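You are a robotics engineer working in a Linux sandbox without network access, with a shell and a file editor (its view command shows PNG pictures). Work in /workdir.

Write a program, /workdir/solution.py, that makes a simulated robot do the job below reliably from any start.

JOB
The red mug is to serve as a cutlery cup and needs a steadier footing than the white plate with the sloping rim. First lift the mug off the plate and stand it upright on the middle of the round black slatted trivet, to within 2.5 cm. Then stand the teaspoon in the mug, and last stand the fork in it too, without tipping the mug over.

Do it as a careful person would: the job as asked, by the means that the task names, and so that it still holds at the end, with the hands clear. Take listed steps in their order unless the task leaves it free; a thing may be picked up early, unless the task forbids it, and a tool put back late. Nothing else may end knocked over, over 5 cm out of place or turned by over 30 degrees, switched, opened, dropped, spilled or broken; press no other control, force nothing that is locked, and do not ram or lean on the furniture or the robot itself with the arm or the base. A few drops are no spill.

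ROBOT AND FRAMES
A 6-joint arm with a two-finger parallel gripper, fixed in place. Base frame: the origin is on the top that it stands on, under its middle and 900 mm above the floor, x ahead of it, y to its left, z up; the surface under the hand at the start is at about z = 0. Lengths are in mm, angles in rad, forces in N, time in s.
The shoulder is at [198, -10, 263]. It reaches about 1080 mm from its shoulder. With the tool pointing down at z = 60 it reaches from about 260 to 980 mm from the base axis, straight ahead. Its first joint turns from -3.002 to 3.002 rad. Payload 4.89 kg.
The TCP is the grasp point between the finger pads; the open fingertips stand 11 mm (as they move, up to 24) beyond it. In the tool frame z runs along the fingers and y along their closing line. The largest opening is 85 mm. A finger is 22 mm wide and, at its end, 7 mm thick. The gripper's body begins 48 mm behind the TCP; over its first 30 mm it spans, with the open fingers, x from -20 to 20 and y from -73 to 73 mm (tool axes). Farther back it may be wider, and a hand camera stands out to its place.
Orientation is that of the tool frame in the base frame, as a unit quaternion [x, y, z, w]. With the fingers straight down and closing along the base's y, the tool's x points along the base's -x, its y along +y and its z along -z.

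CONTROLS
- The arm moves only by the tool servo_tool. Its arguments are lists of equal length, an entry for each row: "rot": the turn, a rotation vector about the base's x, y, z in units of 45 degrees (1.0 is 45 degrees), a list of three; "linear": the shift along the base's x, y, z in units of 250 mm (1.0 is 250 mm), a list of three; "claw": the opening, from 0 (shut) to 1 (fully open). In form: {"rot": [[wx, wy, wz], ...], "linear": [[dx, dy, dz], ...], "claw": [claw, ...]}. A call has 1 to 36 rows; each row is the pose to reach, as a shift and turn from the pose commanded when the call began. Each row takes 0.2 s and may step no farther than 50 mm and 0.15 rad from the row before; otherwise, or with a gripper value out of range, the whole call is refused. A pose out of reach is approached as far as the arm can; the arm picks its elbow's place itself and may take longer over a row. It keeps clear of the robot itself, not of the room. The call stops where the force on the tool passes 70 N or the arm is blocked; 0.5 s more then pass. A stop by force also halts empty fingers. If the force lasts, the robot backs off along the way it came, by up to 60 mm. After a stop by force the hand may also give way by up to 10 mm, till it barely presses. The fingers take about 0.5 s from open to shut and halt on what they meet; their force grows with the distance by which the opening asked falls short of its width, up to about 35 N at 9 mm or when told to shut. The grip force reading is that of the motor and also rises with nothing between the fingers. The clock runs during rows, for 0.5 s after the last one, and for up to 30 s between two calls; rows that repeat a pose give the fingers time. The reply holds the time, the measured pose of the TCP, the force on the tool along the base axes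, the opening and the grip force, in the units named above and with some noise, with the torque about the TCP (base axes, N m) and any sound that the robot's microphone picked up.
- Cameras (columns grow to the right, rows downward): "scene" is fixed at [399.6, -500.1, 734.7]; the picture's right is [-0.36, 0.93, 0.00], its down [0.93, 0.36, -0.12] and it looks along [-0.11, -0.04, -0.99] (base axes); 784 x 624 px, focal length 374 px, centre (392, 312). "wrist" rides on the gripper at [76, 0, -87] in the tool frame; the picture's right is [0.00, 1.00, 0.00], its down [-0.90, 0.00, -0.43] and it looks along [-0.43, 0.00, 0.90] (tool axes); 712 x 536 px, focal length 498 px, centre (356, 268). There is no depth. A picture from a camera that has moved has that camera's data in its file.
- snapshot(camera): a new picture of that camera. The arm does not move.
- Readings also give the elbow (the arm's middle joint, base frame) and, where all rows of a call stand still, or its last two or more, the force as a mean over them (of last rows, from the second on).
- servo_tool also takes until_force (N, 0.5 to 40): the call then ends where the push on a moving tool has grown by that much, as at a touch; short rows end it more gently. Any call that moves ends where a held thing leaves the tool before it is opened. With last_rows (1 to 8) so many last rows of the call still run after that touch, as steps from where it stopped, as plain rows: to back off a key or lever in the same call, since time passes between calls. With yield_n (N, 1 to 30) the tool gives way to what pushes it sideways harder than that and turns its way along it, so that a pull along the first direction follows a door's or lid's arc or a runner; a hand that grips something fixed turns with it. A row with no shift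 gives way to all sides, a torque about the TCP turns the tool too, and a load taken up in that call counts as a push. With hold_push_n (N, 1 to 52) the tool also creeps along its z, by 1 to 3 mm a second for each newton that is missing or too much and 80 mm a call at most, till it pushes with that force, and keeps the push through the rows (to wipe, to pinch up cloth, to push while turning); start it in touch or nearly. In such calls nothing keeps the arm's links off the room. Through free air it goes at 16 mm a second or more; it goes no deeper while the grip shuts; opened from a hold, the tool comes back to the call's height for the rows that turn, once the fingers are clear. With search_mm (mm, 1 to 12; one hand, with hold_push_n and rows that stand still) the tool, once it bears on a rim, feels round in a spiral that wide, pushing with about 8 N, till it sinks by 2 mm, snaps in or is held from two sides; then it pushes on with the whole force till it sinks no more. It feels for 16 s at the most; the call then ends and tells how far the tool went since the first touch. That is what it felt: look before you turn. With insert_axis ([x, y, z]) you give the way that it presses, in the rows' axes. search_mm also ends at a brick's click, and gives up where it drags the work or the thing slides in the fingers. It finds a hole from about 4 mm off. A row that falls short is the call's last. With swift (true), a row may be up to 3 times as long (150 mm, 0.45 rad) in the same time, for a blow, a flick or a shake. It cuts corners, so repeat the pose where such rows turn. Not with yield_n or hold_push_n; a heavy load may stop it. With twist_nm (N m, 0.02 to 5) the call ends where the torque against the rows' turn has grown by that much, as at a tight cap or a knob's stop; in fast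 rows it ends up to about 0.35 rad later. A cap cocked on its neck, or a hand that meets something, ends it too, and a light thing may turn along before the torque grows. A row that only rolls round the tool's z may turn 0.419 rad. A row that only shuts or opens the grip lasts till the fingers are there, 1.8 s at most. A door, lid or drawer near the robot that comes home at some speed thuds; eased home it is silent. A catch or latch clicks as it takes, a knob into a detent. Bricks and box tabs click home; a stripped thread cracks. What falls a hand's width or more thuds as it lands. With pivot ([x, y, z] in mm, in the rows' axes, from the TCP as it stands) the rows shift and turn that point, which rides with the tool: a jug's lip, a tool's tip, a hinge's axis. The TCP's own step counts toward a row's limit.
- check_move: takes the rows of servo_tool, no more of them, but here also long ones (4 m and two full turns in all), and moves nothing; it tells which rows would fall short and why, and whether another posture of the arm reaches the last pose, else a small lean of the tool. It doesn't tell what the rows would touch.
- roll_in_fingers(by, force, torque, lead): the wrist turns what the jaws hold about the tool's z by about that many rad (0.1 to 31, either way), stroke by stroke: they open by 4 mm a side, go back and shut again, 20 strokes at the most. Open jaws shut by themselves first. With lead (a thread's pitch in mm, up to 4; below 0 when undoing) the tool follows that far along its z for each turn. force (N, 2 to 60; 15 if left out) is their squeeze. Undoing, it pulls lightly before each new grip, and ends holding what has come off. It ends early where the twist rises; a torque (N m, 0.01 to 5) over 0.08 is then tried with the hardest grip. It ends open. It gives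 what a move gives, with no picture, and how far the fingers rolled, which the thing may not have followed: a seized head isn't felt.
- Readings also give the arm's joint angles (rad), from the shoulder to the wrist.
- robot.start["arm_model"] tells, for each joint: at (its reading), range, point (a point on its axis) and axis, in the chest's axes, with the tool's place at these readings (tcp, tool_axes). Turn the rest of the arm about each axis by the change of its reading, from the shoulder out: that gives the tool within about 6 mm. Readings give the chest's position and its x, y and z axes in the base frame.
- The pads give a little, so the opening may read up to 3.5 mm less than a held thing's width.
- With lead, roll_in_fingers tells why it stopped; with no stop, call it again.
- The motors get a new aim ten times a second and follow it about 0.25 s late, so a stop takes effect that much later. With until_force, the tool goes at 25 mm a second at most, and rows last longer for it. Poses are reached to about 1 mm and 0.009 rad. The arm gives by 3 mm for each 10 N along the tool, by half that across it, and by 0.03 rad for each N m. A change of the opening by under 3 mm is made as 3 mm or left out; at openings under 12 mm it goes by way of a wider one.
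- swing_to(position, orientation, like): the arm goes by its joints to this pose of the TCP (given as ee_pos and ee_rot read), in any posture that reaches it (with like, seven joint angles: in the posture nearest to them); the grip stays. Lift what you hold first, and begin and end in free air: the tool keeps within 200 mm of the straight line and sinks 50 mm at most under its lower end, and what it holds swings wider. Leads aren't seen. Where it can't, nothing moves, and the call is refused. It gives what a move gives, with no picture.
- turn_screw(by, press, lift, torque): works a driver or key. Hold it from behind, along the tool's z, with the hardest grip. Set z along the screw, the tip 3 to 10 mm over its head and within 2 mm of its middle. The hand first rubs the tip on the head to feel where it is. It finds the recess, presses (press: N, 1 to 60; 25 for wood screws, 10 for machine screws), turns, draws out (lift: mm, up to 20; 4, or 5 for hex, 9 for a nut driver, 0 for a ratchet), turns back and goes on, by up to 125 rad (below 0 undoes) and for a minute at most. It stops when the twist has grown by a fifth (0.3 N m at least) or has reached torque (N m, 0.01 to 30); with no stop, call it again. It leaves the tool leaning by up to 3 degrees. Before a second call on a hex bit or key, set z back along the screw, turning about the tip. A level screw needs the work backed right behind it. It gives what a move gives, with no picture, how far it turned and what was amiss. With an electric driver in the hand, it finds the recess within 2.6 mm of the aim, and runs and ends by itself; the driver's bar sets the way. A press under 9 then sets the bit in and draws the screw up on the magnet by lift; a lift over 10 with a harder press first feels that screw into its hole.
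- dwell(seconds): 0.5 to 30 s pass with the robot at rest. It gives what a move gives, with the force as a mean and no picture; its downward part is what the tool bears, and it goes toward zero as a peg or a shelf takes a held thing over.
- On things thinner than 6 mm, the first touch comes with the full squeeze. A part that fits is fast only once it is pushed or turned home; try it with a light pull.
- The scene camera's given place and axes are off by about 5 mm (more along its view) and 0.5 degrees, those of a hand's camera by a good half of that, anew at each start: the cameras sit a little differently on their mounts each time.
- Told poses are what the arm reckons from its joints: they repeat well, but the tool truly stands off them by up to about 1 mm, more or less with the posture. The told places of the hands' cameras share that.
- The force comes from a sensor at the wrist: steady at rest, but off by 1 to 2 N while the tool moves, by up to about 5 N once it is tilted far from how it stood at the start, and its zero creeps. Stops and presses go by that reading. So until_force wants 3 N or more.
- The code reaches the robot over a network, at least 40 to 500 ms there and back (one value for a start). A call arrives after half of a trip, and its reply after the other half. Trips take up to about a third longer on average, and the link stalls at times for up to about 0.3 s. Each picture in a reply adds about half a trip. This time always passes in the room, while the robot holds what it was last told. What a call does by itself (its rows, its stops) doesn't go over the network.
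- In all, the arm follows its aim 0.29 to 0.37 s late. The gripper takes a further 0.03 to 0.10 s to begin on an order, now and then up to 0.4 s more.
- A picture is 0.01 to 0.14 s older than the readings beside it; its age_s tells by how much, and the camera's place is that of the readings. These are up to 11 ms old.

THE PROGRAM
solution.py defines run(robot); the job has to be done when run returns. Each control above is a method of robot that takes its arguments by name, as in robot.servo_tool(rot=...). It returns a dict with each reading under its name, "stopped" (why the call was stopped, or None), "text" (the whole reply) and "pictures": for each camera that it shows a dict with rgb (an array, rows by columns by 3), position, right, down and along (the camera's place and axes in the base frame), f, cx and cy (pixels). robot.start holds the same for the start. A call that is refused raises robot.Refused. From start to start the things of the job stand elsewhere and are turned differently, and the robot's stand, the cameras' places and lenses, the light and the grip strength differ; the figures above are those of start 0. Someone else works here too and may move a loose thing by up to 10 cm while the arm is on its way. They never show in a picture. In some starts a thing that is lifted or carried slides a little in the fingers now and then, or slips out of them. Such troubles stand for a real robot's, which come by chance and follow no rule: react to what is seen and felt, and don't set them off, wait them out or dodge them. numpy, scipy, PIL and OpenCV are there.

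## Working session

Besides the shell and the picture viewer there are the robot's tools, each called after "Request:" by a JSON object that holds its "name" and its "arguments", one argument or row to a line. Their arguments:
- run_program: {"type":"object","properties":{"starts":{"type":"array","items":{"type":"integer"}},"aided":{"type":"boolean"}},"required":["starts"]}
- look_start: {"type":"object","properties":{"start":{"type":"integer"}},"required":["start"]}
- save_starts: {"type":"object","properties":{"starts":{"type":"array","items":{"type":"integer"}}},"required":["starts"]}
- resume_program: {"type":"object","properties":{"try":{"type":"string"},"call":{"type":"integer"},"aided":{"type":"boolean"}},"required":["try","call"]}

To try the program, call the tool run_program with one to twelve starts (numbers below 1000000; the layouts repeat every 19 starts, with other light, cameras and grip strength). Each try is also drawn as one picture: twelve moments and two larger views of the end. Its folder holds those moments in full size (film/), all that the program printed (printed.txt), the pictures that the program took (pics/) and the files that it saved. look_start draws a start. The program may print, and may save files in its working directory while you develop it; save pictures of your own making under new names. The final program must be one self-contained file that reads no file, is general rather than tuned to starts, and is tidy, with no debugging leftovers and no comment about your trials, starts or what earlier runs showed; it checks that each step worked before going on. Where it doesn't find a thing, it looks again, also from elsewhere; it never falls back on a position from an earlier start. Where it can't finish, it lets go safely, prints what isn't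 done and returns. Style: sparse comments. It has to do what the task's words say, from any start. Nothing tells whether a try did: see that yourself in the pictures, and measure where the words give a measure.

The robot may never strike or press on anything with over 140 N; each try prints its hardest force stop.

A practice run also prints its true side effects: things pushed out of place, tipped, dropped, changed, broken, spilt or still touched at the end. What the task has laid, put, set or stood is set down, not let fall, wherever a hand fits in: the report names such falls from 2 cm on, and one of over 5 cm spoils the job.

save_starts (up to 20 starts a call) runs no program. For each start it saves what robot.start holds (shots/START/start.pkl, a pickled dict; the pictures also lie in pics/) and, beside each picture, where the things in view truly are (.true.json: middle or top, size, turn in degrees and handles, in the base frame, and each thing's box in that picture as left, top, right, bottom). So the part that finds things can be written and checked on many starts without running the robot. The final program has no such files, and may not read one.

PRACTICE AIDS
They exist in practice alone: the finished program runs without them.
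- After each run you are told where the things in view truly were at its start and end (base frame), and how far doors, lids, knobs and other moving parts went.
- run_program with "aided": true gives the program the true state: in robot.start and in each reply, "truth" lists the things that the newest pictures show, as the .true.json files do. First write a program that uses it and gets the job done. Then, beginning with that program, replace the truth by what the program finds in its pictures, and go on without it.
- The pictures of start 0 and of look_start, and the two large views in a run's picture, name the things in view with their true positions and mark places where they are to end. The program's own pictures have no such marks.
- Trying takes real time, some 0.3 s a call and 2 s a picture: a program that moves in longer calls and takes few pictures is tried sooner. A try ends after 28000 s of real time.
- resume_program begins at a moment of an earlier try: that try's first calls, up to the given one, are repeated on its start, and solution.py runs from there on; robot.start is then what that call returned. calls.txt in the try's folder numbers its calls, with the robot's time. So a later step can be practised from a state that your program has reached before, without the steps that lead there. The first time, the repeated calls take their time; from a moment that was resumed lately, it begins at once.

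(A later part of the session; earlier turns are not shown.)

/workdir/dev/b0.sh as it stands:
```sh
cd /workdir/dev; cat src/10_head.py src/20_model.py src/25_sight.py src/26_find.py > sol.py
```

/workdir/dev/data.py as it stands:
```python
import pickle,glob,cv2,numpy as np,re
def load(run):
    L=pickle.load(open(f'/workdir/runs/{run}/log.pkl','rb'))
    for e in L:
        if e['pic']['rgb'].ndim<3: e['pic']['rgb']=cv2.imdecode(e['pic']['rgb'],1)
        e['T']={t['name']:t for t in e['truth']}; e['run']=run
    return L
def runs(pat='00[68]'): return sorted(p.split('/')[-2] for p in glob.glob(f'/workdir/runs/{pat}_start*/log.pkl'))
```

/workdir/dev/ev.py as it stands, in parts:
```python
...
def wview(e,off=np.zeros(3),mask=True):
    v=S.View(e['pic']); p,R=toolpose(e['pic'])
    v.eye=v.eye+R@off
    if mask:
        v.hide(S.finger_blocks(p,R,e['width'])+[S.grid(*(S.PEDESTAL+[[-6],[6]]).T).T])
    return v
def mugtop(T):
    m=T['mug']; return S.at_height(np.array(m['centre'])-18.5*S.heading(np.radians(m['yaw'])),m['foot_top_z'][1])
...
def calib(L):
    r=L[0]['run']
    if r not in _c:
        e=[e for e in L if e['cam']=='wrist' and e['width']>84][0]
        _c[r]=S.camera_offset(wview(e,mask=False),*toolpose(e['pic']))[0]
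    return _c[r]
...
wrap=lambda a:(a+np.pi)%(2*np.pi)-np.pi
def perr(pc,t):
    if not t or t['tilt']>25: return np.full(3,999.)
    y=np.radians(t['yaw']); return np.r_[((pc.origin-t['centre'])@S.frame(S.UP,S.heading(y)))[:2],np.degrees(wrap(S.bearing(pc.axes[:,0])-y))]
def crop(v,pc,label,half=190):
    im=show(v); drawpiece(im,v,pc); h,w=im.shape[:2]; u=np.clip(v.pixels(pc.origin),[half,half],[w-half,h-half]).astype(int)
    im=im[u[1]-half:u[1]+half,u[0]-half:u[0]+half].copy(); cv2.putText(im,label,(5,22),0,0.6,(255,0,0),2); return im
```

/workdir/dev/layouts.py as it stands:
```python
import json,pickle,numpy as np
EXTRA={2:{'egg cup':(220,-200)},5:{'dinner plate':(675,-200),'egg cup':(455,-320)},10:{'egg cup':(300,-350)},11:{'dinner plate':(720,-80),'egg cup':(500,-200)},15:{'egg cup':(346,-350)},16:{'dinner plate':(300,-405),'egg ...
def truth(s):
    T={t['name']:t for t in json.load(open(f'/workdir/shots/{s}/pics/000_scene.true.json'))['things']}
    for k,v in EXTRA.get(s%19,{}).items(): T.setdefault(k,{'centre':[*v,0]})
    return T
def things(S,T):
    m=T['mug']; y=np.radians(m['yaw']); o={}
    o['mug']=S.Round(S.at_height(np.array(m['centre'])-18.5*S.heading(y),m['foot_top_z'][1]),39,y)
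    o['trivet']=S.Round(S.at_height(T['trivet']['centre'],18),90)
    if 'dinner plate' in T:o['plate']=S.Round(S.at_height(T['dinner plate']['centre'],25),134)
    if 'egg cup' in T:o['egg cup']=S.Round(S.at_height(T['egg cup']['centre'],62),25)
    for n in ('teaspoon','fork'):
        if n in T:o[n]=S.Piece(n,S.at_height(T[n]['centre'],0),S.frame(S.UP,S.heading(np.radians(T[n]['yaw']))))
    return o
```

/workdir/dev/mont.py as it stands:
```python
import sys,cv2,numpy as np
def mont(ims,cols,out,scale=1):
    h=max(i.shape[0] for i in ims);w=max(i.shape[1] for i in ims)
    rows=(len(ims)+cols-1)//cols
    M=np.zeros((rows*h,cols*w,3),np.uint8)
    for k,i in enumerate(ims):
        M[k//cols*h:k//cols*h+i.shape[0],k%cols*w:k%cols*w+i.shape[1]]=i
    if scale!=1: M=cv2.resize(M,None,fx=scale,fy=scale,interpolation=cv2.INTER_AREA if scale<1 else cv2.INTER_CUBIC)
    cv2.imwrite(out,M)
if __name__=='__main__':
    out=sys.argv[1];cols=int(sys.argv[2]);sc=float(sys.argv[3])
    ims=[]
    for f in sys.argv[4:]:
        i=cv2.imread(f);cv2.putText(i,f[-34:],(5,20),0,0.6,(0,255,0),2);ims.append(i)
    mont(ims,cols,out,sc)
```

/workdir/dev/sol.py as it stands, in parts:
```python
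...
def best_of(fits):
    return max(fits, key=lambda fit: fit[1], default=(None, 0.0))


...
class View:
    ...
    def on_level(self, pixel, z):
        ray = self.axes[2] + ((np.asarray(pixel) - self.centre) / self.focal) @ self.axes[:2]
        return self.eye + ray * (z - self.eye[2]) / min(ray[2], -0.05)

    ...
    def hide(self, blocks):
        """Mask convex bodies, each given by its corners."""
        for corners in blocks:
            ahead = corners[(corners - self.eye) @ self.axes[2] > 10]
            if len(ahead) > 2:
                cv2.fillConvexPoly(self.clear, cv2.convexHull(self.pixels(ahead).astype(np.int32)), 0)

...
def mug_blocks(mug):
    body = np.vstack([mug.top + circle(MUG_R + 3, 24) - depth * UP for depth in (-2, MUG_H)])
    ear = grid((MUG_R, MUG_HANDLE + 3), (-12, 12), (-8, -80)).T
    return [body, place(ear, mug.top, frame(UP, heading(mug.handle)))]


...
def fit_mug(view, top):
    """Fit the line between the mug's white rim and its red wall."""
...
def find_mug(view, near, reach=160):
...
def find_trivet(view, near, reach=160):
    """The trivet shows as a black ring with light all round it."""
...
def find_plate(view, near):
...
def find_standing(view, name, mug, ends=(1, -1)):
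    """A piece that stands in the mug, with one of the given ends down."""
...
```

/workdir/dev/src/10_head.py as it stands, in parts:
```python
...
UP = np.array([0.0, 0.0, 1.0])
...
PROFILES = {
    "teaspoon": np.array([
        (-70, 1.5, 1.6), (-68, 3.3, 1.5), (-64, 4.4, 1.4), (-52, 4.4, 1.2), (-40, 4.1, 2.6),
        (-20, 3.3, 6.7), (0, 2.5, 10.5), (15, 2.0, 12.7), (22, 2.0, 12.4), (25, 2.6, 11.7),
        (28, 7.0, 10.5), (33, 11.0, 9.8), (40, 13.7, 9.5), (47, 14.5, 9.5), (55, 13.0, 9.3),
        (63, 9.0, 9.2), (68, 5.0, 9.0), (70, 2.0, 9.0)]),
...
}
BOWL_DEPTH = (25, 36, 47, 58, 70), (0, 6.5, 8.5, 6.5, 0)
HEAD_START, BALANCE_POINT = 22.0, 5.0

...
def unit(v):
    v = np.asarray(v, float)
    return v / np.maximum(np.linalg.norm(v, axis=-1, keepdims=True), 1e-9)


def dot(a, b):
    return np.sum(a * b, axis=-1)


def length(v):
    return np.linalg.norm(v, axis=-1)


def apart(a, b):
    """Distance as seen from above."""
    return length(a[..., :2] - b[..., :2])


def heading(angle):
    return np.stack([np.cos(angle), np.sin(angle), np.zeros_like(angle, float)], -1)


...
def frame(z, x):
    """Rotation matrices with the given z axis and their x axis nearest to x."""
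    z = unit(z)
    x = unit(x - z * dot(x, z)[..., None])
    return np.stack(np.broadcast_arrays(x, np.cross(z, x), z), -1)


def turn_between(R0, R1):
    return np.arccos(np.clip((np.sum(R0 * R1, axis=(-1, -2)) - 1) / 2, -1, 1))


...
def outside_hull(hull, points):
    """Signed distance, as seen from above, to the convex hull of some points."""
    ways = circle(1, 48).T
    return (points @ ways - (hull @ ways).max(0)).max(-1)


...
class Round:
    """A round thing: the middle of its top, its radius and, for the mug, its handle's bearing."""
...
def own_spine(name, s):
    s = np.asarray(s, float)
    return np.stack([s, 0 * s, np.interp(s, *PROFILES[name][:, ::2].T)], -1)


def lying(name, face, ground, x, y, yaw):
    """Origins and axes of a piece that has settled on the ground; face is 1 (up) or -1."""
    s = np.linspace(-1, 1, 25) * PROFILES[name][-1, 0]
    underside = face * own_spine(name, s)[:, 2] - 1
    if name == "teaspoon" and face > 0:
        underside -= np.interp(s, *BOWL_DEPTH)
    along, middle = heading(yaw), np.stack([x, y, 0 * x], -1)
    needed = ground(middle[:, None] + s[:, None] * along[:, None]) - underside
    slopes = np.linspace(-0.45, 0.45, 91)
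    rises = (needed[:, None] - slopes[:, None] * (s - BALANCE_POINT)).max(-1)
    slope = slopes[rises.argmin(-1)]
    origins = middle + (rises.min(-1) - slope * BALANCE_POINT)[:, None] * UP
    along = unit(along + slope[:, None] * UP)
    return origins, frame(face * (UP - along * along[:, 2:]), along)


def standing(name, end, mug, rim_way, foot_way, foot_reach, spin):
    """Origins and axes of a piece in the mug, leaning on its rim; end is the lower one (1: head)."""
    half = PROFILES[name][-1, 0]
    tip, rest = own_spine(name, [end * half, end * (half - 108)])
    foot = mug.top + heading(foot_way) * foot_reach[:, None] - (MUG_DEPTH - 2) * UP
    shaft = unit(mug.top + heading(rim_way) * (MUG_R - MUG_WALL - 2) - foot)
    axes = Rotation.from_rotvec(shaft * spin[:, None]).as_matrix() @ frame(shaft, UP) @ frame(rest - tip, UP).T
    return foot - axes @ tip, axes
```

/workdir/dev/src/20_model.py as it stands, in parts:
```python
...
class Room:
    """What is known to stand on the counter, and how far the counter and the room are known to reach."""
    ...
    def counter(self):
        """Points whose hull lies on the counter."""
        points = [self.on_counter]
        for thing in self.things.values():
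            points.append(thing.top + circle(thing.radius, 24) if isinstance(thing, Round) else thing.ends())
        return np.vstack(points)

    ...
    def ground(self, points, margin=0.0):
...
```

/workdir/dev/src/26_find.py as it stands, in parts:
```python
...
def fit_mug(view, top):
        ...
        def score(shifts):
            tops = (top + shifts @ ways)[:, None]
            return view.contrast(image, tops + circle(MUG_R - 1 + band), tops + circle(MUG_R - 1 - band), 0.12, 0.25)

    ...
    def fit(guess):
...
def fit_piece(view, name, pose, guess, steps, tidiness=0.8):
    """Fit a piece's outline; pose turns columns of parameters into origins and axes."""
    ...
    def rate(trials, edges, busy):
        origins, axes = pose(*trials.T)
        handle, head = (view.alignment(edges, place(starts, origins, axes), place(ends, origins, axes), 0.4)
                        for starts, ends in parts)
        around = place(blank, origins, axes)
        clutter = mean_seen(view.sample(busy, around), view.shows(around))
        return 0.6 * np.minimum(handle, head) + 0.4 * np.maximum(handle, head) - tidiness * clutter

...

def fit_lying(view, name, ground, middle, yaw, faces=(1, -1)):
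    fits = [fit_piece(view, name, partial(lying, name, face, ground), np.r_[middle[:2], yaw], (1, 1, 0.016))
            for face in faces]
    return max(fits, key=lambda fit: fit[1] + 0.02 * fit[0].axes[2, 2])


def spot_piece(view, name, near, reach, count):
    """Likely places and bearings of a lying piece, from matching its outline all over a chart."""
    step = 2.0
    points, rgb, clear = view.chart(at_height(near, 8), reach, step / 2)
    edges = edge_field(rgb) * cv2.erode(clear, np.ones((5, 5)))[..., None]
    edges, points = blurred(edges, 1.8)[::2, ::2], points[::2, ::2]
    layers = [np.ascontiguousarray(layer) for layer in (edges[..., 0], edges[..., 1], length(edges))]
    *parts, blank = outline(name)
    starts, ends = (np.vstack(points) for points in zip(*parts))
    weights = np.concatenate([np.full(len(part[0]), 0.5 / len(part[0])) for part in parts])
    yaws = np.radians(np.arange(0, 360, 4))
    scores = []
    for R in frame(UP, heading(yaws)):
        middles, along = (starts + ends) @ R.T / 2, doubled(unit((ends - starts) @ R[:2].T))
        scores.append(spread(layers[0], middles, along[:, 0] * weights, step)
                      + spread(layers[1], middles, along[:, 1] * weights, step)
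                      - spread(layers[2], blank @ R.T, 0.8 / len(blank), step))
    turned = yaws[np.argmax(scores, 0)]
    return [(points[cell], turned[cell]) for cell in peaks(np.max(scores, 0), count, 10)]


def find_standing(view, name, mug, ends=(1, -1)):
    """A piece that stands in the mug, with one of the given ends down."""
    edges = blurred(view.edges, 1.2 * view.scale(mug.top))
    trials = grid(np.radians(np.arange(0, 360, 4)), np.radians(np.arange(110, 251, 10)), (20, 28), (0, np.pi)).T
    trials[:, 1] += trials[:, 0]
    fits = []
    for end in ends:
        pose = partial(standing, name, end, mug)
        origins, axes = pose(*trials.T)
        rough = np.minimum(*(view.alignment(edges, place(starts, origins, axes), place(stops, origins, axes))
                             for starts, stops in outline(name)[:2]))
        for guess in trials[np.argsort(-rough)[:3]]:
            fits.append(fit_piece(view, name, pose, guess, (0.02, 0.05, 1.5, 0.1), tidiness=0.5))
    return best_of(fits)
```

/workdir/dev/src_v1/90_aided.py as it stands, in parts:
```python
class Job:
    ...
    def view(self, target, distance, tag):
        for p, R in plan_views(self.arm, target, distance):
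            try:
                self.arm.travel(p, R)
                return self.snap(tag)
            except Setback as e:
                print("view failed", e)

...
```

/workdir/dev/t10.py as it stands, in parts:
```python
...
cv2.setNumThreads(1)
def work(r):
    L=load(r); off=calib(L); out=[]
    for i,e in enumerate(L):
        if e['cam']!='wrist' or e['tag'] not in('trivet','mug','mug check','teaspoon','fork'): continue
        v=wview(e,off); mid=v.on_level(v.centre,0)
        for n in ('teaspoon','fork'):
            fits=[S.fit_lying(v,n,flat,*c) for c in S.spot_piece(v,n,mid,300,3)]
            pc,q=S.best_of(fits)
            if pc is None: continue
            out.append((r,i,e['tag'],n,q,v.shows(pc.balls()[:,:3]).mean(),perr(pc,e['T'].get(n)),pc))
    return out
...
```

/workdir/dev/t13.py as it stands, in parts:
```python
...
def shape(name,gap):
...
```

```bash
cd /workdir/dev; cat > t12.py <<'E'
from ev import *
X=pickle.load(open('t10.pkl','rb'))
ok=lambda x:S.length(x[6][:2])<12 and abs(x[6][2])<8
good=sorted([x for x in X if ok(x) and x[5]>0.9],key=lambda x:x[4])[:5]
bad=sorted([x for x in X if not ok(x)],key=lambda x:-x[4])[:10]
ims=[]
for x in good+bad:
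    r,i=x[:2]; L=load(r); v=wview(L[i],calib(L))
    if len(ims)<5:
        im=crop(v,x[7],f'{r} {i} {x[4]:.2f}',127); ims.append(cv2.resize(im,(380,380),interpolation=cv2.INTER_CUBIC)); print(L[i]['T'][x[3]])
    else: ims.append(crop(v,x[7],f'{r} {i} {x[4]:.2f}'))
for x in good:
    r,i=x[:2]; L=load(r); v=wview(L[i],calib(L)); v.rgb=np.repeat(S.length(v.edges)[...,None],3,2)*255
    ims.append(cv2.resize(crop(v,x[7],'',127),(380,380),interpolation=cv2.INTER_CUBIC))
mont(ims,5,'a.png',1)
E
python t12.py
```

```text
{'name': 'teaspoon', 'centre': [267.0, -201.0, 7.0], 'size': [140.0, 29.0, 14.0], 'yaw': -124.0, 'tilt': 13, 'foot_top_z': [-3.0, 18.0], 'handles': [[278.0, -185.0, 7.0]]}
{'name': 'teaspoon', 'centre': [393.0, -26.0, 7.0], 'size': [140.0, 29.0, 14.0], 'yaw': -116.0, 'tilt': 18, 'foot_top_z': [-4.0, 19.0], 'handles': [[402.0, -9.0, 7.0]]}
{'name': 'teaspoon', 'centre': [377.0, 245.0, 7.0], 'size': [140.0, 29.0, 14.0], 'yaw': 123.0, 'tilt': 0, 'foot_top_z': [0.0, 14.0], 'handles': [[388.0, 229.0, 7.0]]}
{'name': 'teaspoon', 'centre': [341.0, 99.0, 7.0], 'size': [140.0, 29.0, 14.0], 'yaw': -115.0, 'tilt': 18, 'foot_top_z': [-4.0, 19.0], 'handles': [[349.0, 117.0, 7.0]]}
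{'name': 'teaspoon', 'centre': [265.0, -291.0, 7.0], 'size': [140.0, 29.0, 14.0], 'yaw': -125.0, 'tilt': 0, 'foot_top_z': [0.0, 14.0], 'handles': [[276.0, -275.0, 7.0]]}
```

View /workdir/dev/a.png

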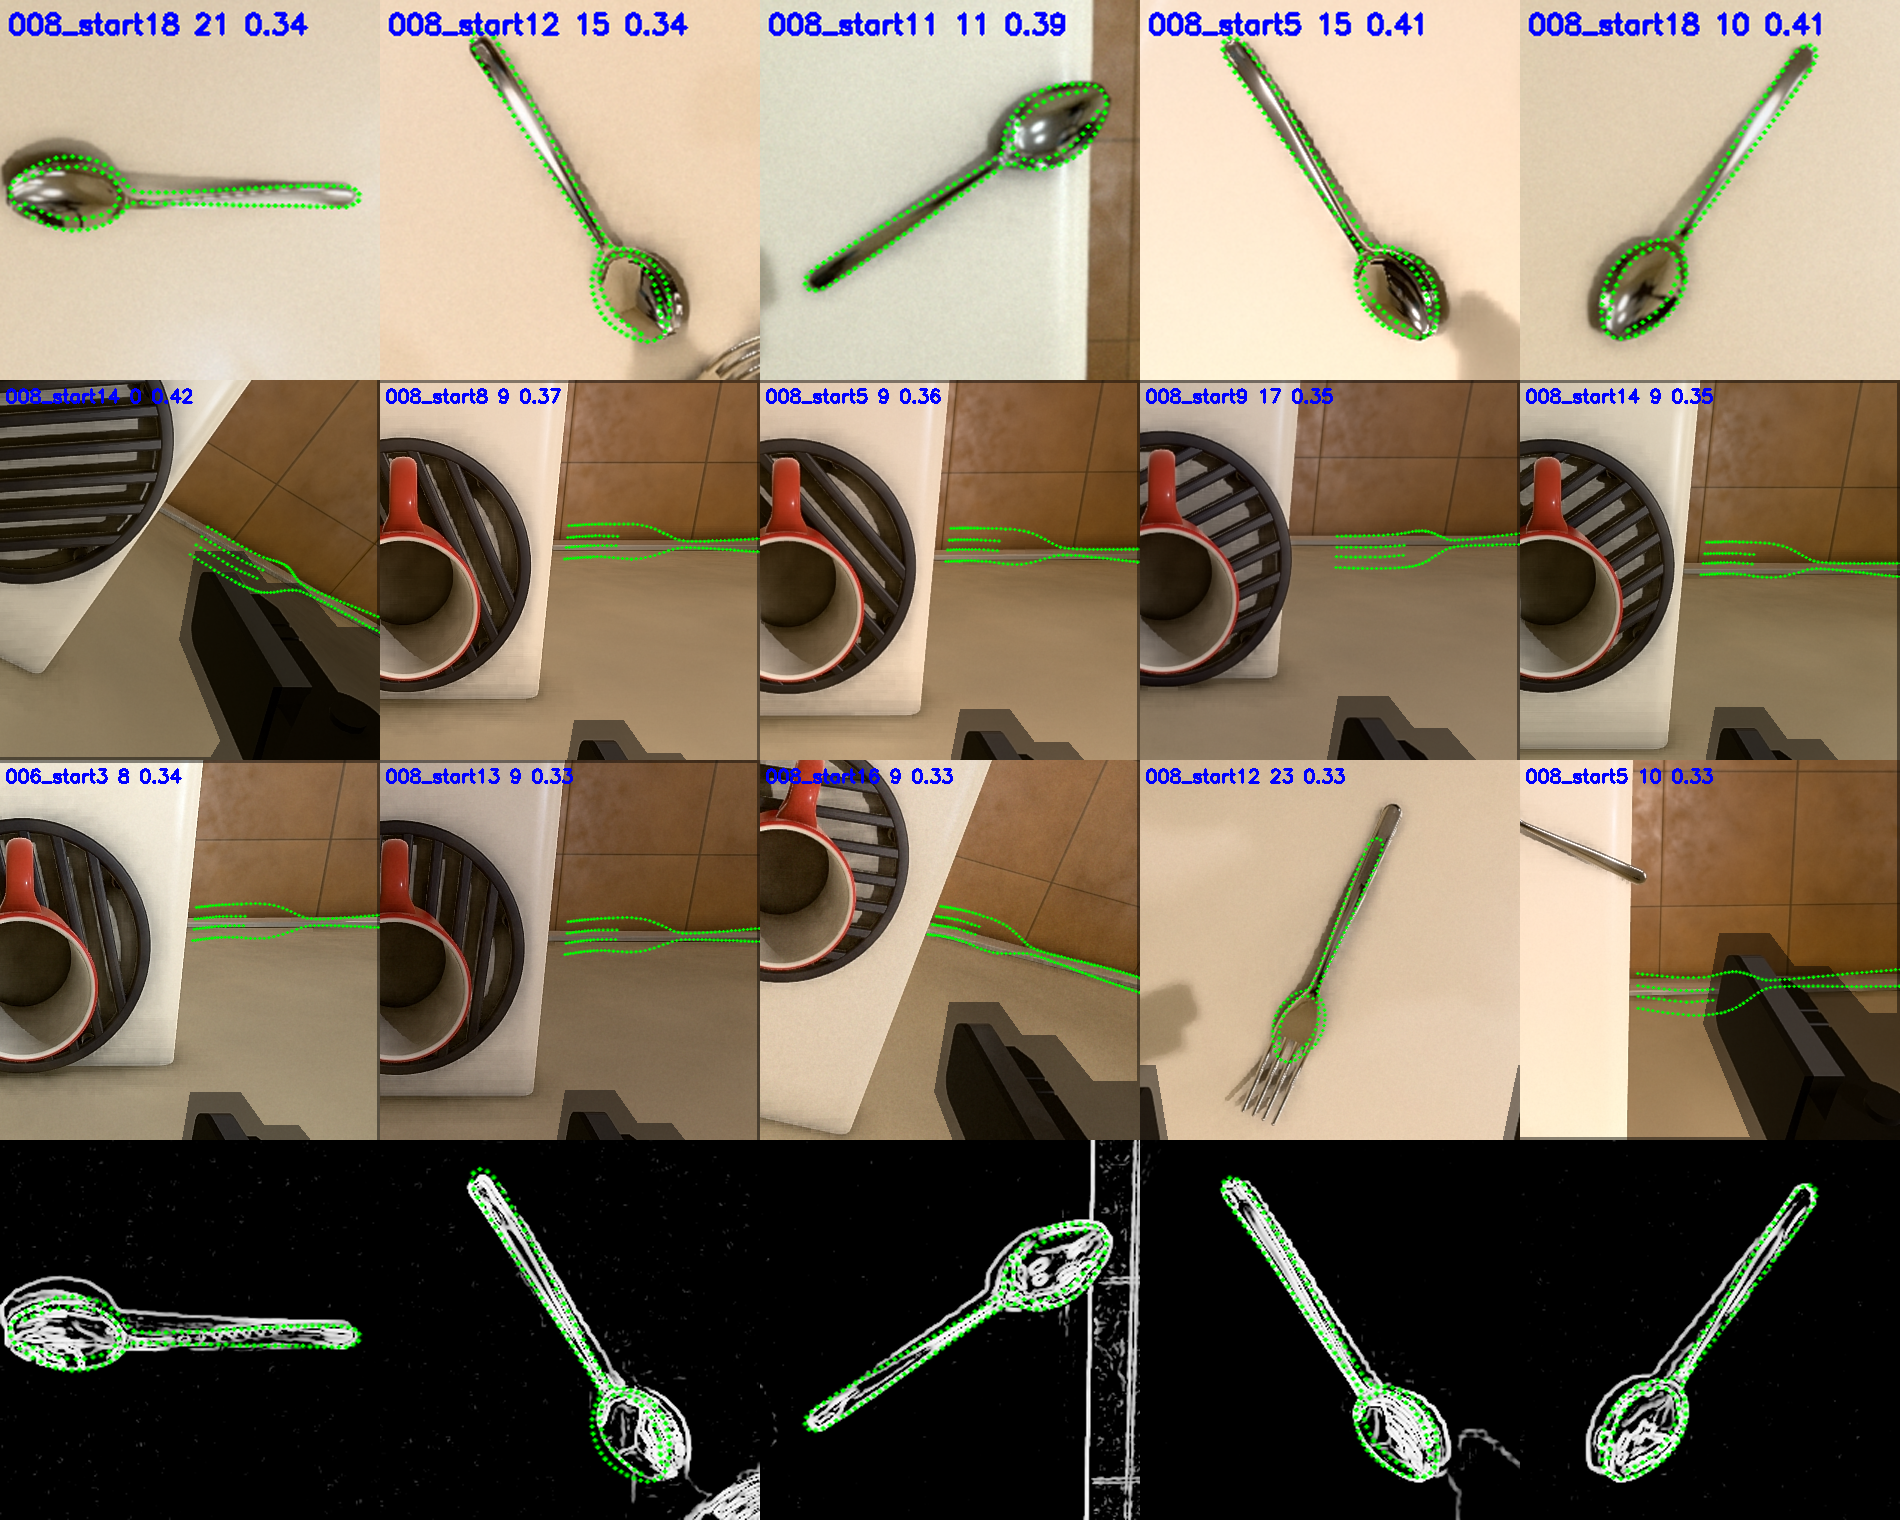

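```bash
cd /workdir/dev; python - <<'E'
import re
s=open('src/10_head.py').read()
a=s.index('def lying('); b=s.index('def standing(')
s=s[:a]+'''def lying(name, ground, x, y, yaw, roll):
    """Origins and axes of a piece that has settled on the ground; a roll of pi is face down."""
    s = np.linspace(-1, 1, 25) * PROFILES[name][-1, 0]
    facing = np.cos(roll)[:, None]
    underside = facing * own_spine(name, s)[:, 2] - 1
    if name == "teaspoon":
        underside -= np.interp(s, *BOWL_DEPTH) * (facing > 0)
    along, middle = heading(yaw), np.stack([x, y, 0 * x], -1)
    needed = ground(middle[:, None] + s[:, None] * along[:, None]) - underside
    slopes = np.linspace(-0.45, 0.45, 61)
    rises = (needed[:, None] - slopes[:, None] * (s - BALANCE_POINT)).max(-1)
    slope = slopes[rises.argmin(-1)]
    origins = middle + (rises.min(-1) - slope * BALANCE_POINT)[:, None] * UP
    along = unit(along + slope[:, None] * UP)
    return origins, rolled(along, roll) @ frame(UP - along * along[:, 2:], along)


'''+s[b:]
s=s.replace("axes = Rotation.from_rotvec(shaft * spin[:, None]).as_matrix() @ frame(shaft, UP)","axes = rolled(shaft, roll) @ frame(shaft, UP)").replace("foot_reach, spin):","foot_reach, roll):")
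s=s.replace('''def turn_between(''','''def rolled(axis, angle):
    return Rotation.from_rotvec(axis * np.asarray(angle)[..., None]).as_matrix()


def turn_between(''')
open('src/10_head.py','w').write(s)
s=open('src/26_find.py').read()
s=s.replace("return 0.6 * np.minimum(handle, head) + 0.4 * np.maximum(handle, head) - tidiness * clutter","return np.sqrt(np.maximum(handle, 0.01) * np.maximum(head, 0.01)) - tidiness * clutter")
a=s.index('def fit_lying('); b=s.index('def spot_piece(')
s=s[:a]+'''def fit_lying(view, name, ground, middle, yaw, rolls=(0, np.pi)):
    fits = [fit_piece(view, name, partial(lying, name, ground), np.r_[middle[:2], yaw, roll], (1, 1, 0.016, 0.07))
            for roll in rolls]
    return max(fits, key=lambda fit: fit[1] + 0.02 * fit[0].axes[2, 2])


'''+s[b:]
open('src/26_find.py','w').write(s)
E
bash b0.sh; sed -i "s/def work(r):/def work(r):\n    T=things(S,truth(int(r.split('start')[1]))); room=S.Room(np.zeros(3),np.zeros(3)); room.things={k:T[k] for k in ('plate','trivet') if k in T}/; s/fits=\[S.fit_lying(v,n,flat,\*c) for c in S.spot_piece(v,n,mid,300,3)\]/fits=[S.fit_lying(v,n,room.ground,*c) for c in S.spot_piece(v,n,mid,300,3) if S.outside_hull(room.counter(),c[0])<90]/" t10.py; time python t10.py; python - <<'E'
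import sys; sys.path.insert(0,'/workdir/dev')
from ev import *
o=[]
for s in range(19):
    T=things(S,truth(s)); room=S.Room(np.zeros(3),np.zeros(3)); room.things={k:T[k] for k in ('plate','trivet') if k in T}
    o.append([int(S.outside_hull(room.counter(),T[n].origin)) for n in('teaspoon','fork') if n in T]+[int(S.outside_hull(room.counter(),T['egg cup'].top)) if 'egg cup' in T else None])
print(o)
E
```

```text
60 154
good 008_start18 10 teaspoon/fork Q0.24 seen 0.41 [ 2.   2.7 -1.3] face 1
good 008_start12 15 teaspoon/teaspoon Q0.39 seen 1.00 [ 0.4  2.4 -0.6] face 1
good 008_start11 11 teaspoon/teaspoon Q0.40 seen 1.00 [ 2.1  0.3 -0.6] face 1
good 008_start18 21 teaspoon/teaspoon Q0.40 seen 1.00 [-0.5 -2.3  0.5] face 1
good 008_start5 10 teaspoon/teaspoon Q0.41 seen 1.00 [-0.3 -1.7 -2.2] face 1
good 006_start2 9 teaspoon/fork Q0.41 seen 0.55 [ 1.4 -0.3  0.3] face 1
good 006_start18 1 mug/fork Q0.43 seen 0.57 [ 2.9 -4.7  3.8] face 1
good 008_start18 10 teaspoon/teaspoon Q0.44 seen 1.00 [-1.6 -0.6 -1. ] face 1
good 008_start2 11 teaspoon/fork Q0.45 seen 0.55 [ 0.7 -0.4  0.1] face 1
good 008_start16 10 teaspoon/teaspoon Q0.47 seen 1.00 [-1.  -0.4  0.6] face 1
bad 006_start0 1 mug/fork Q0.44 seen 0.64 [  48.2 -208.7  -98.3] face 1
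bad 006_start0 1 mug/teaspoon Q0.39 seen 0.41 [-238.   243.8  117.6] face -1
bad 008_start11 19 fork/teaspoon Q0.36 seen 1.00 [999. 999. 999.] face 1
bad 006_start3 16 fork/teaspoon Q0.35 seen 1.00 [999. 999. 999.] face -1
bad 008_start14 23 fork/teaspoon Q0.34 seen 1.00 [999. 999. 999.] face 1
bad 006_start15 16 fork/teaspoon Q0.34 seen 1.00 [999. 999. 999.] face 1
bad 008_start5 9 mug check/teaspoon Q0.34 seen 0.55 [ 116.7  518.2 -153.4] face 1
bad 008_start12 23 fork/teaspoon Q0.33 seen 1.00 [999. 999. 999.] face 1
bad 006_start2 8 mug check/fork Q0.33 seen 0.77 [ 267.4 -272.7  -95. ] face 1
bad 008_start2 10 mug check/fork Q0.32 seen 0.77 [ 267.3 -269.2  -95.2] face 1
bad 006_start6 0 trivet/teaspoon Q0.32 seen 1.00 [-256.4  -24.6  -17.7] face 1
bad 008_start8 18 fork/teaspoon Q0.32 seen 1.00 [999. 999. 999.] face 1
MISS 008_start18 38 fork/fork Q0.20 seen 0.75 [999. 999. 999.] face -1
MISS 008_start18 43 fork/fork Q0.19 seen 0.80 [999. 999. 999.] face 1
MISS 008_start18 48 fork/fork Q0.19 seen 0.82 [999. 999. 999.] face 1
teaspoon [-0.6 -0.2 -0.4] [1.  1.5 0.9] [2.1 3.5 2.2]
fork [-0.7 -0.   0.1] [1.4 1.  0.6] [3.  2.5 1.1]
[[-197, -230, 15], [-55, -138, 13], [-16, -187, -28], [-46, -189, 30], [47, -84, -28], [-38, -234, 14], [-155, -127, 14], [-72, -188, 14], [-122, -191, -7], [-48, -177, -13], [-94, -178, 14], [-8, -225, -28], [-136, -218, 14], [-152, -100, 14], [-120, -108, 8], [-202, -36, 14], [-35, -228, -42], [-99, -127, -4], [-37, -178, -28]]
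real	3m21.697s
user	6m3.119s
sys	0m1.556s
```

```bash
cd /workdir/dev; cat > t16.py <<'E'
from ev import *
from multiprocessing import Pool
import collections
cv2.setNumThreads(1)
rng=np.random.default_rng(0)
def work(r):
    L=load(r); off=calib(L); out=[]; T0=things(S,truth(int(r.split('start')[1]))); last={}
    for i,e in enumerate(L):
        if e['cam']!='wrist': continue
        v=wview(e,off); tag=e['tag']; T=e['T']; w=tag.split()
        if 'mug' in T: top=mugtop(T); yaw=np.radians(T['mug']['yaw'])
        if tag in('mug','mug check','mug placed','teaspoon check','fork check'):
            m,q=S.find_mug(v,top+rng.normal(0,20,3)*[1,1,0.3]); out.append(('find '+tag,r,i,q,np.r_[m.top-top,np.degrees(wrap(m.handle-yaw))]))
        if tag in('mug low','mug lifted','mug over') or w[-1]=='in':
            m,q=S.fit_mug(v,top+rng.normal(0,1.5,3)); out.append(('fit '+tag,r,i,q,m.top-top))
            m,q=S.fit_mug(v,top+30*S.heading(rng.uniform(0,7))); out.append(('fit WRONG '+tag,r,i,q,np.zeros(1)))
        if tag=='mug' and 'dinner plate' in T:
            p,q=S.find_plate(v,top); out.append(('plate',r,i,q,(p.top-T['dinner plate']['centre'])[:2]))
        if tag in('trivet','mug over','mug placed','mug check','fork check'):
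            v2=wview(e,off)
            if tag!='trivet': v2.hide(S.mug_blocks(S.Round(top,39,yaw)))
            t,q=S.find_trivet(v2,T0['trivet'].top+rng.normal(0,20,3)); out.append(('trivet '+tag,r,i,q,(t.top-T0['trivet'].top)[:2]))
        if tag in('teaspoon','fork'):
            t,q=S.find_trivet(v,v.on_level(v.centre,0),300); out.append(('trivet WRONG',r,i,q if t and S.apart(t.top,T0['trivet'].top)>10 else 0,np.zeros(1)))
            m,q=S.find_mug(v,v.on_level(v.centre,100)); out.append(('mug WRONG',r,i,q,np.zeros(1)))
        if w[0] in S.PROFILES and w[-1] in('hover','low') and w[0] in T:
            t=T[w[0]]; 
            pc,q=S.fit_lying(v,w[0],flat,t['centre']+rng.normal(0,1.5,3),np.radians(t['yaw']+rng.normal(0,1))); 
            far=w[0] in last and S.apart(np.array(t['centre']),last[w[0]])>5
            out.append((tag+(' moved' if far else ''),r,i,q,np.r_[perr(pc,t),pc.axes[2,2]]))
            for k in range(2):
                pc,q=S.fit_lying(v,w[0],flat,t['centre']+30*S.heading(np.radians(t['yaw'])+(k*np.pi)),np.radians(t['yaw']),(0,)); out.append((tag+' WRONG',r,i,q,np.zeros(1)))
        if w[0] in S.PROFILES and w[0] in T: last[w[0]]=np.array(T[w[0]]['centre'])
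        if tag in('mug check','teaspoon check','fork check'):
            m,_=S.find_mug(v,top)
            for n in S.PROFILES:
                pc,q=S.find_standing(v,n,m); inside=n in T and T[n]['centre'][2]>50
                out.append((f'standing {n} in {tag} {inside}',r,i,q,pc.origin+pc.axes[:,2]*9-T[n]['centre'] if inside else np.zeros(1)))
    return out
if __name__=='__main__':
    with Pool(2) as P: X=sum(P.map(work,runs()),[])
    pickle.dump(X,open('t16.pkl','wb'))
    G=collections.defaultdict(list)
    for x in X: G[x[0]].append(x)
    for k,xs in sorted(G.items()):
        q=np.sort([x[3] for x in xs]); E=np.array([x[4] for x in xs]); w=min(xs,key=lambda x:x[3])
        print(f'{k:42s}',len(xs),(q[[0,min(1,len(q)-1),len(q)//2,-min(2,len(q)),-1]]*100).round().astype(int),'' if E.shape[1]==1 else f'mean {E.mean(0)} max {np.abs(E).max(0)} {w[1]} {w[2]}')
E
time python t16.py
```

```text
find fork check                            18 [83 84 93 96 99] mean [-0.8 -0.1  2.4 -0.1] max [3.2 1.7 3.6 2. ] 008_start12 30
find mug                                   21 [82 95 98 99 99] mean [-0.6  0.4  0.9  0. ] max [2.4 1.6 2.4 1. ] 008_start11 1
find mug check                             19 [95 96 99 99 99] mean [-1.2  0.6  2.2 -0.1] max [3.8 2.8 3.6 1. ] 008_start11 10
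find mug placed                            19 [84 84 94 97 98] mean [-1.1  0.7  0.8 -0.1] max [3.  2.6 2.4 1. ] 008_start11 9
find teaspoon check                        18 [85 86 95 97 98] mean [-0.7  0.4  2.6 -0.6] max [3.1 2.1 4.  2. ] 008_start12 22
fit WRONG fork in                          18 [ 0  1  8 26 29] 
fit WRONG mug lifted                       20 [ 1  3 12 25 28] 
fit WRONG mug low                          13 [ 4  6 11 20 31] 
fit WRONG mug over                         19 [ 5  6 12 24 29] 
fit WRONG teaspoon in                      18 [ 2  2  9 22 29] 
fit fork in                                18 [ 8 16 65 85 91] mean [ 0.9  0.4 -4.5] max [ 7.8 10.8 16.9] 006_start4 21
fit mug lifted                             20 [88 88 93 94 99] mean [ 0.6 -0.1 -2.5] max [3.1 1.3 5.1] 006_start3 4
fit mug low                                13 [ 85  94  97  98 100] mean [-0.9  0.   0.7] max [2.4 2.  2.4] 008_start9 3
fit mug over                               19 [88 88 93 94 95] mean [ 0.5 -0.2 -2.9] max [3.9 2.3 5.5] 006_start3 5
fit teaspoon in                            18 [ 4  9 77 89 89] mean [ 0.6  1.7 -4.3] max [ 3.8  7.2 17.2] 008_start5 21
fork hover                                 24 [ 1  1 53 63 64] mean [124.9 124.9 125.1   1. ] max [999. 999. 999.   1.] 008_start18 39
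fork hover WRONG                           48 [ 1  1 32 47 47] 
fork low                                   16 [ 1  1 45 55 57] mean [187.1 187.2 187.5   1. ] max [999. 999. 999.   1.] 008_start18 40
fork low WRONG                             34 [ 1  1 26 38 39] 
fork low moved                             1 [7 7 7 7 7] mean [-1.1 -0.4  0.4  1. ] max [1.1 0.4 0.4 1. ] 008_start14 20
mug WRONG                                  49 [ 0  0  6 23 24] 
plate                                      21 [31 33 40 46 46] mean [-0.4 -0.5] max [2.  3.3] 006_start0 1
standing fork in fork check False          2 [10 15 15 10 15] 
standing fork in fork check True           16 [23 26 30 41 45] mean [ 3.6 -0.   1. ] max [7.4 6.5 9.5] 006_start4 22
standing fork in mug check False           19 [ 7  7 11 15 18] 
standing fork in teaspoon check False      18 [ 2  2 13 15 15] 
standing teaspoon in fork check False      1 [18 18 18 18 18] 
standing teaspoon in fork check True       17 [13 14 27 34 35] mean [ 0.1 -0.6  3.8] max [16.4  4.   9.9] 008_start12 30
standing teaspoon in mug check False       19 [ 3  7 18 23 23] 
standing teaspoon in teaspoon check False  1 [2 2 2 2 2] 
standing teaspoon in teaspoon check True   17 [11 22 33 39 39] mean [ 0.2 -0.1  1.9] max [3.1 7.2 6. ] 008_start16 17
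teaspoon hover                             25 [26 37 42 45 47] mean [-0.2  0.3 -0.1  1. ] max [3.3 3.9 3.4 1. ] 008_start11 12
teaspoon hover WRONG                       50 [-1 -1  9 19 19] 
teaspoon low                               14 [20 28 38 44 47] mean [ 0.4 -0.  -0.5  0.8] max [5.3 2.  4.9 1. ] 008_start11 13
teaspoon low WRONG                         36 [-2  0  5 17 27] 
teaspoon low moved                         4 [ 4  6  7  7 28] mean [ 1.1  4.2 -3.4  1. ] max [ 1.9  9.1 12.4  1. ] 008_start18 12
trivet WRONG                               49 [ 0  2 17 48 48] 
trivet fork check                          18 [80 85 92 95 95] mean [-0.  -2.4] max [4.  5.3] 008_start12 30
trivet mug check                           19 [90 91 96 97 98] mean [-0.4 -1.3] max [3.1 3.8] 008_start12 9
trivet mug over                            19 [86 88 96 97 97] mean [ 1.1 -1.4] max [3.3 3.6] 006_start15 5
trivet mug placed                          19 [87 89 96 97 97] mean [-0.  -1.2] max [2.3 3.3] 006_start15 7
trivet trivet                              21 [89 92 94 97 98] mean [-0.6 -2.3] max [4.5 6.4] 008_start12 0
real	2m5.885s
user	3m51.010s
sys	0m4.880s
```

```bash
cd /workdir/dev; cat > t12.py <<'E'
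from ev import *
X=pickle.load(open('t16.pkl','rb'))
A=sorted([x for x in X if x[0]=='standing teaspoon in teaspoon check True'],key=lambda x:x[3])
B=sorted([x for x in X if x[0]=='standing teaspoon in mug check False'],key=lambda x:-x[3])
C=sorted([x for x in X if x[0]=='standing fork in fork check True'],key=lambda x:x[3])
ims=[]
for x,n in [(x,'teaspoon') for x in A[:5]+A[-1:]+B[:3]]+[(x,'fork') for x in C[:3]]:
    r,i=x[1:3]; L=load(r); v=wview(L[i],calib(L)); m,_=S.find_mug(v,mugtop(L[i]['T'])); pc,q=S.find_standing(v,n,m)
    ims.append(cv2.resize(crop(v,pc,f'{r} {i} {q:.2f}',150 if n=='teaspoon' else 200),(480,480),interpolation=cv2.INTER_CUBIC))
mont(ims,4,'a.png',1)
E
python t12.py
```

```text
(no output)
```

View /workdir/dev/a.png

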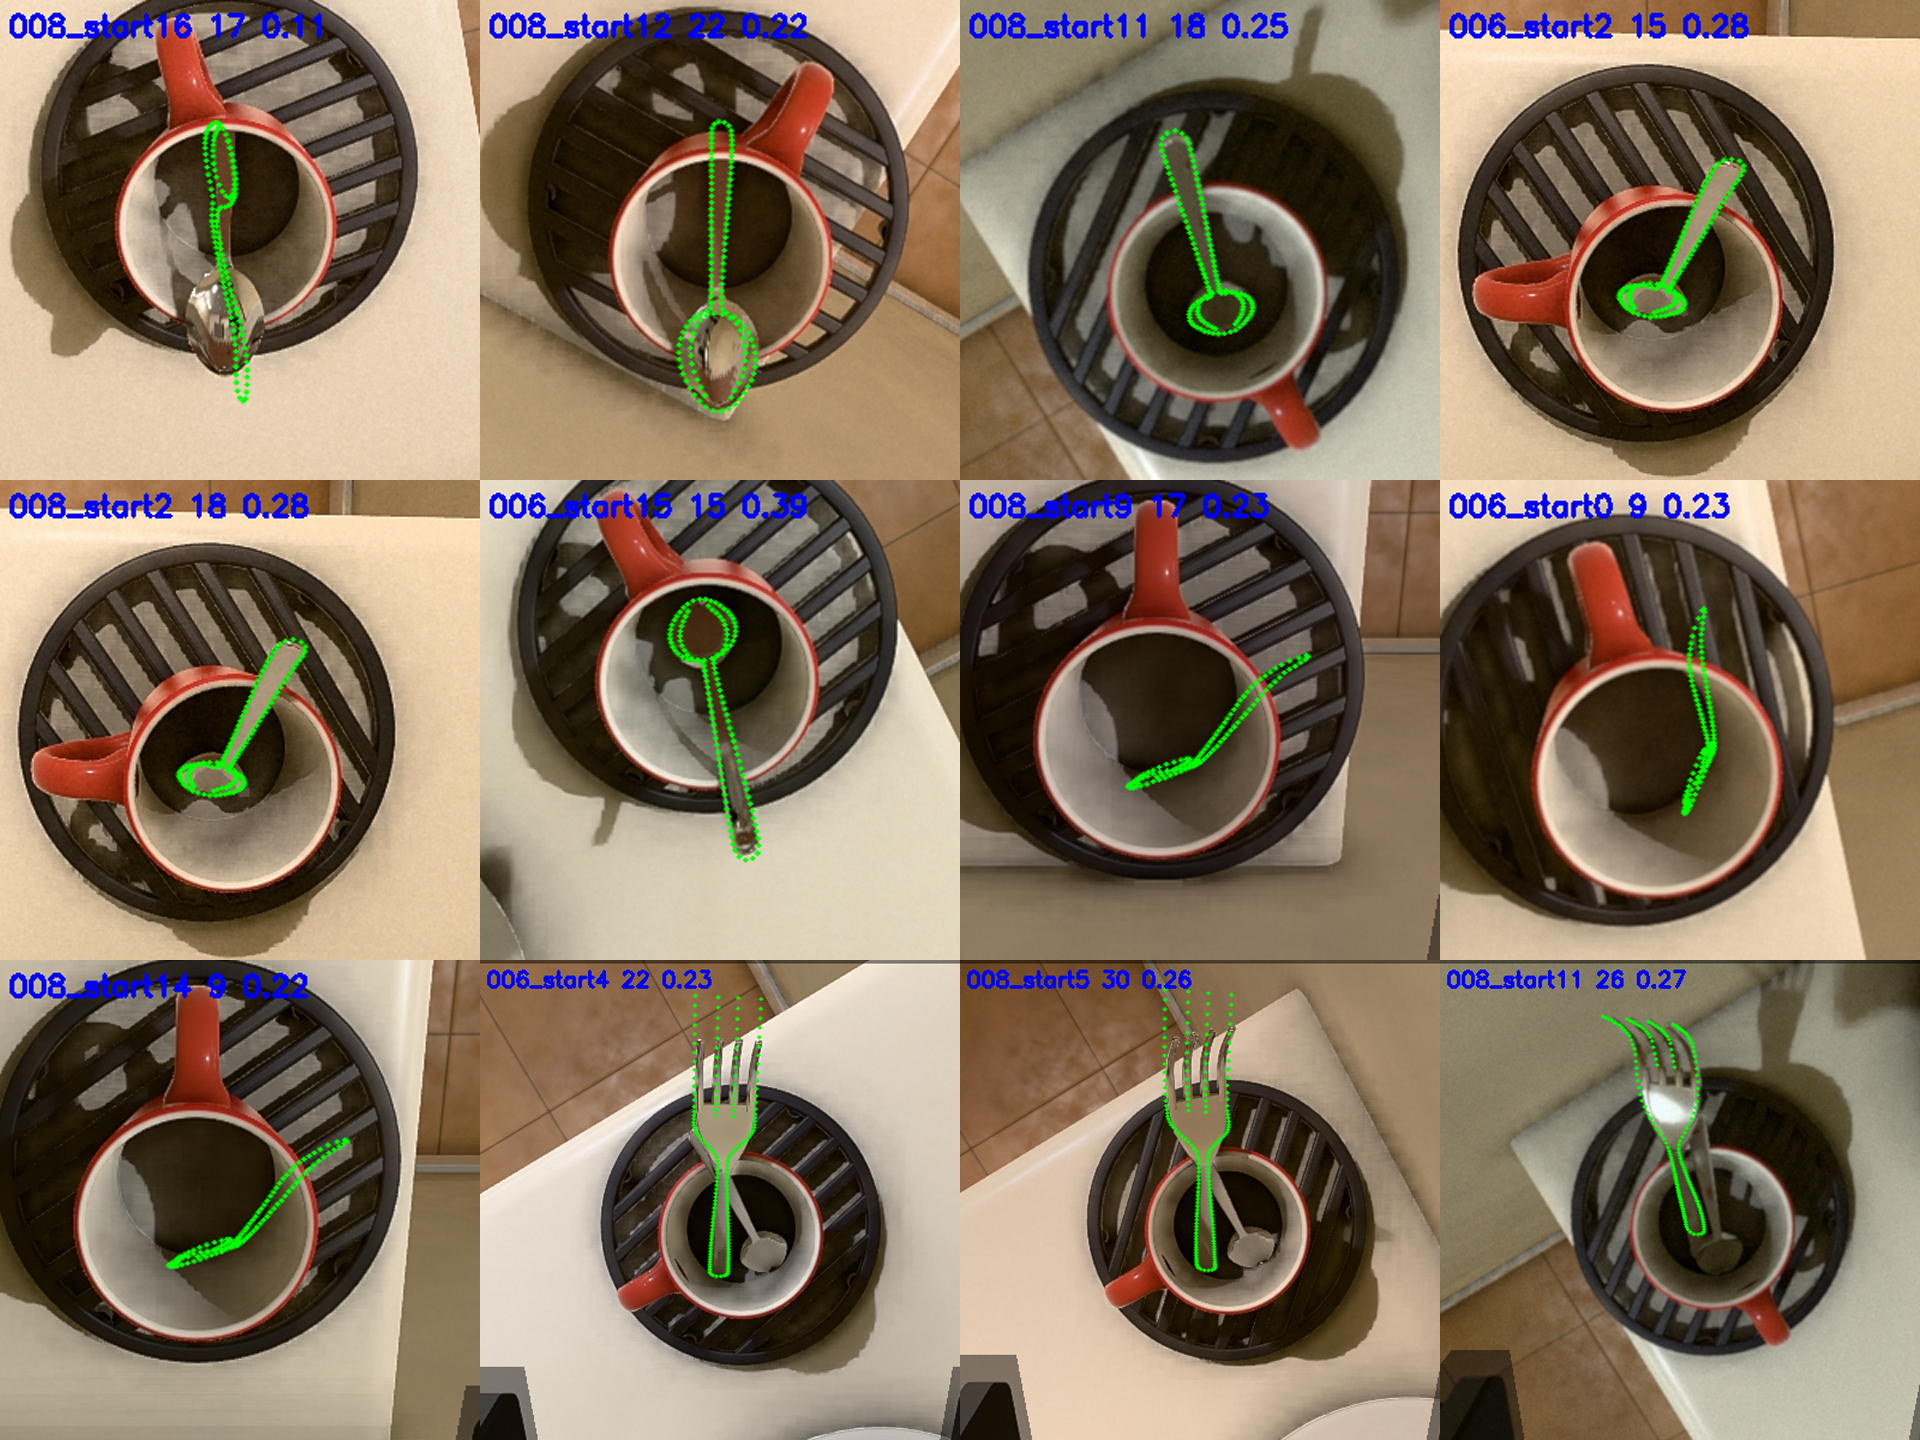

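```bash
cd /workdir/dev; python - <<'E'
s=open('src/10_head.py').read()
s=s.replace('''BOWL_DEPTH = (25, 36, 47, 58, 70), (0, 6.5, 8.5, 6.5, 0)
''','''HOLLOWS = {"teaspoon": ((25, 36, 47, 58, 70), (0, 6.5, 8.5, 6.5, 0)), "fork": ((0, 1), (0, 0))}
''')
s=s.replace('''    facing = np.cos(roll)[:, None]
    underside = facing * own_spine(name, s)[:, 2] - 1
    if name == "teaspoon":
        underside -= np.interp(s, *BOWL_DEPTH) * (facing > 0)
''','''    facing = np.cos(roll)[:, None]
    underside = facing * own_spine(name, s)[:, 2] - np.interp(s, *HOLLOWS[name]) * (facing > 0) - 1
''')
s=s.replace('''    tip, rest = own_spine(name, [end * half, end * (half - 108)])
''','''    tip, rest = own_spine(name, [end * half, end * (half - 108)])
    rest[2] -= np.interp(rest[0], *HOLLOWS[name])
''')
open('src/10_head.py','w').write(s)
s=open('src/26_find.py').read()
s=s.replace("MUG_R - 1 + band","MUG_GLAZE + band").replace("MUG_R - 1 - band","MUG_GLAZE - band")
s=s.replace('''        return np.sqrt(np.maximum(handle, 0.01) * np.maximum(head, 0.01)) - tidiness * clutter''','''        broadside = 1 - dot(axes[..., 1], unit(origins - view.eye)) ** 4
        return broadside * np.sqrt(np.maximum(handle, 0.01) * np.maximum(head, 0.01)) - tidiness * clutter''')
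s=s.replace("tidiness=0.5","tidiness=0.2")
open('src/26_find.py','w').write(s)
E
sed -i 's/^MUG_R, MUG_WALL, MUG_H, MUG_DEPTH, MUG_HANDLE = .*/MUG_R, MUG_GLAZE, MUG_WALL, MUG_H, MUG_DEPTH, MUG_HANDLE = 39.0, 38.3, 3.0, 95.0, 88.0, 77.0/' src/10_head.py
bash b0.sh; cat > t17.py <<'E'
from ev import *
from multiprocessing import Pool
import collections
cv2.setNumThreads(1)
def work(r):
    L=load(r); off=calib(L); out=[]
    for i,e in enumerate(L):
        if e['tag'] in('mug check','teaspoon check','fork check'):
            v=wview(e,off); T=e['T']; m,_=S.find_mug(v,mugtop(T))
            for n in S.PROFILES:
                inside=n in T and T[n]['centre'][2]>50
                fits=[S.find_standing(v,n,m,(end,)) for end in (1,-1)]; pc,q=S.best_of(fits)
                out.append((f'standing {n} in {e["tag"]} {inside}',r,i,q,pc.origin+pc.axes[:,2]*9-T[n]['centre'] if inside else np.zeros(1)))
    return out
if __name__=='__main__':
    with Pool(2) as P: X=sum(P.map(work,runs()),[])
    pickle.dump(X,open('t16.pkl','wb'))
    G=collections.defaultdict(list)
    for x in X: G[x[0]].append(x)
    for k,xs in sorted(G.items()):
        q=np.sort([x[3] for x in xs]); E=np.array([x[4] for x in xs]); w=min(xs,key=lambda x:x[3])
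        print(f'{k:42s}',(q*100).round().astype(int),'' if E.shape[1]==1 else f'max {np.abs(E).max(0)} {w[1]} {w[2]}')
E
time python t17.py
```

```text
standing fork in fork check False          [15 19] 
standing fork in fork check True           [31 33 34 35 36 36 37 37 38 39 40 41 43 44 48 51] max [8.1 6.6 7.6] 006_start4 22
standing fork in mug check False           [12 13 14 16 16 17 17 17 18 18 19 19 19 20 20 20 22 22 22] 
standing fork in teaspoon check False      [ 8 11 13 15 16 16 17 17 17 19 19 19 19 20 20 20 23 24] 
standing teaspoon in fork check False      [23] 
standing teaspoon in fork check True       [24 29 30 34 34 35 35 35 36 38 40 40 40 40 42 43 43] max [15.7  3.8  7.6] 008_start11 26
standing teaspoon in mug check False       [ 9 12 12 14 15 18 20 20 22 23 24 25 25 25 26 27 28 28 29] 
standing teaspoon in teaspoon check False  [18] 
standing teaspoon in teaspoon check True   [16 35 38 39 39 39 40 41 42 42 42 43 44 45 46 46 48] max [6.3 8.3 4.3] 008_start16 17
real	1m32.737s
user	2m52.731s
sys	0m4.949s
```

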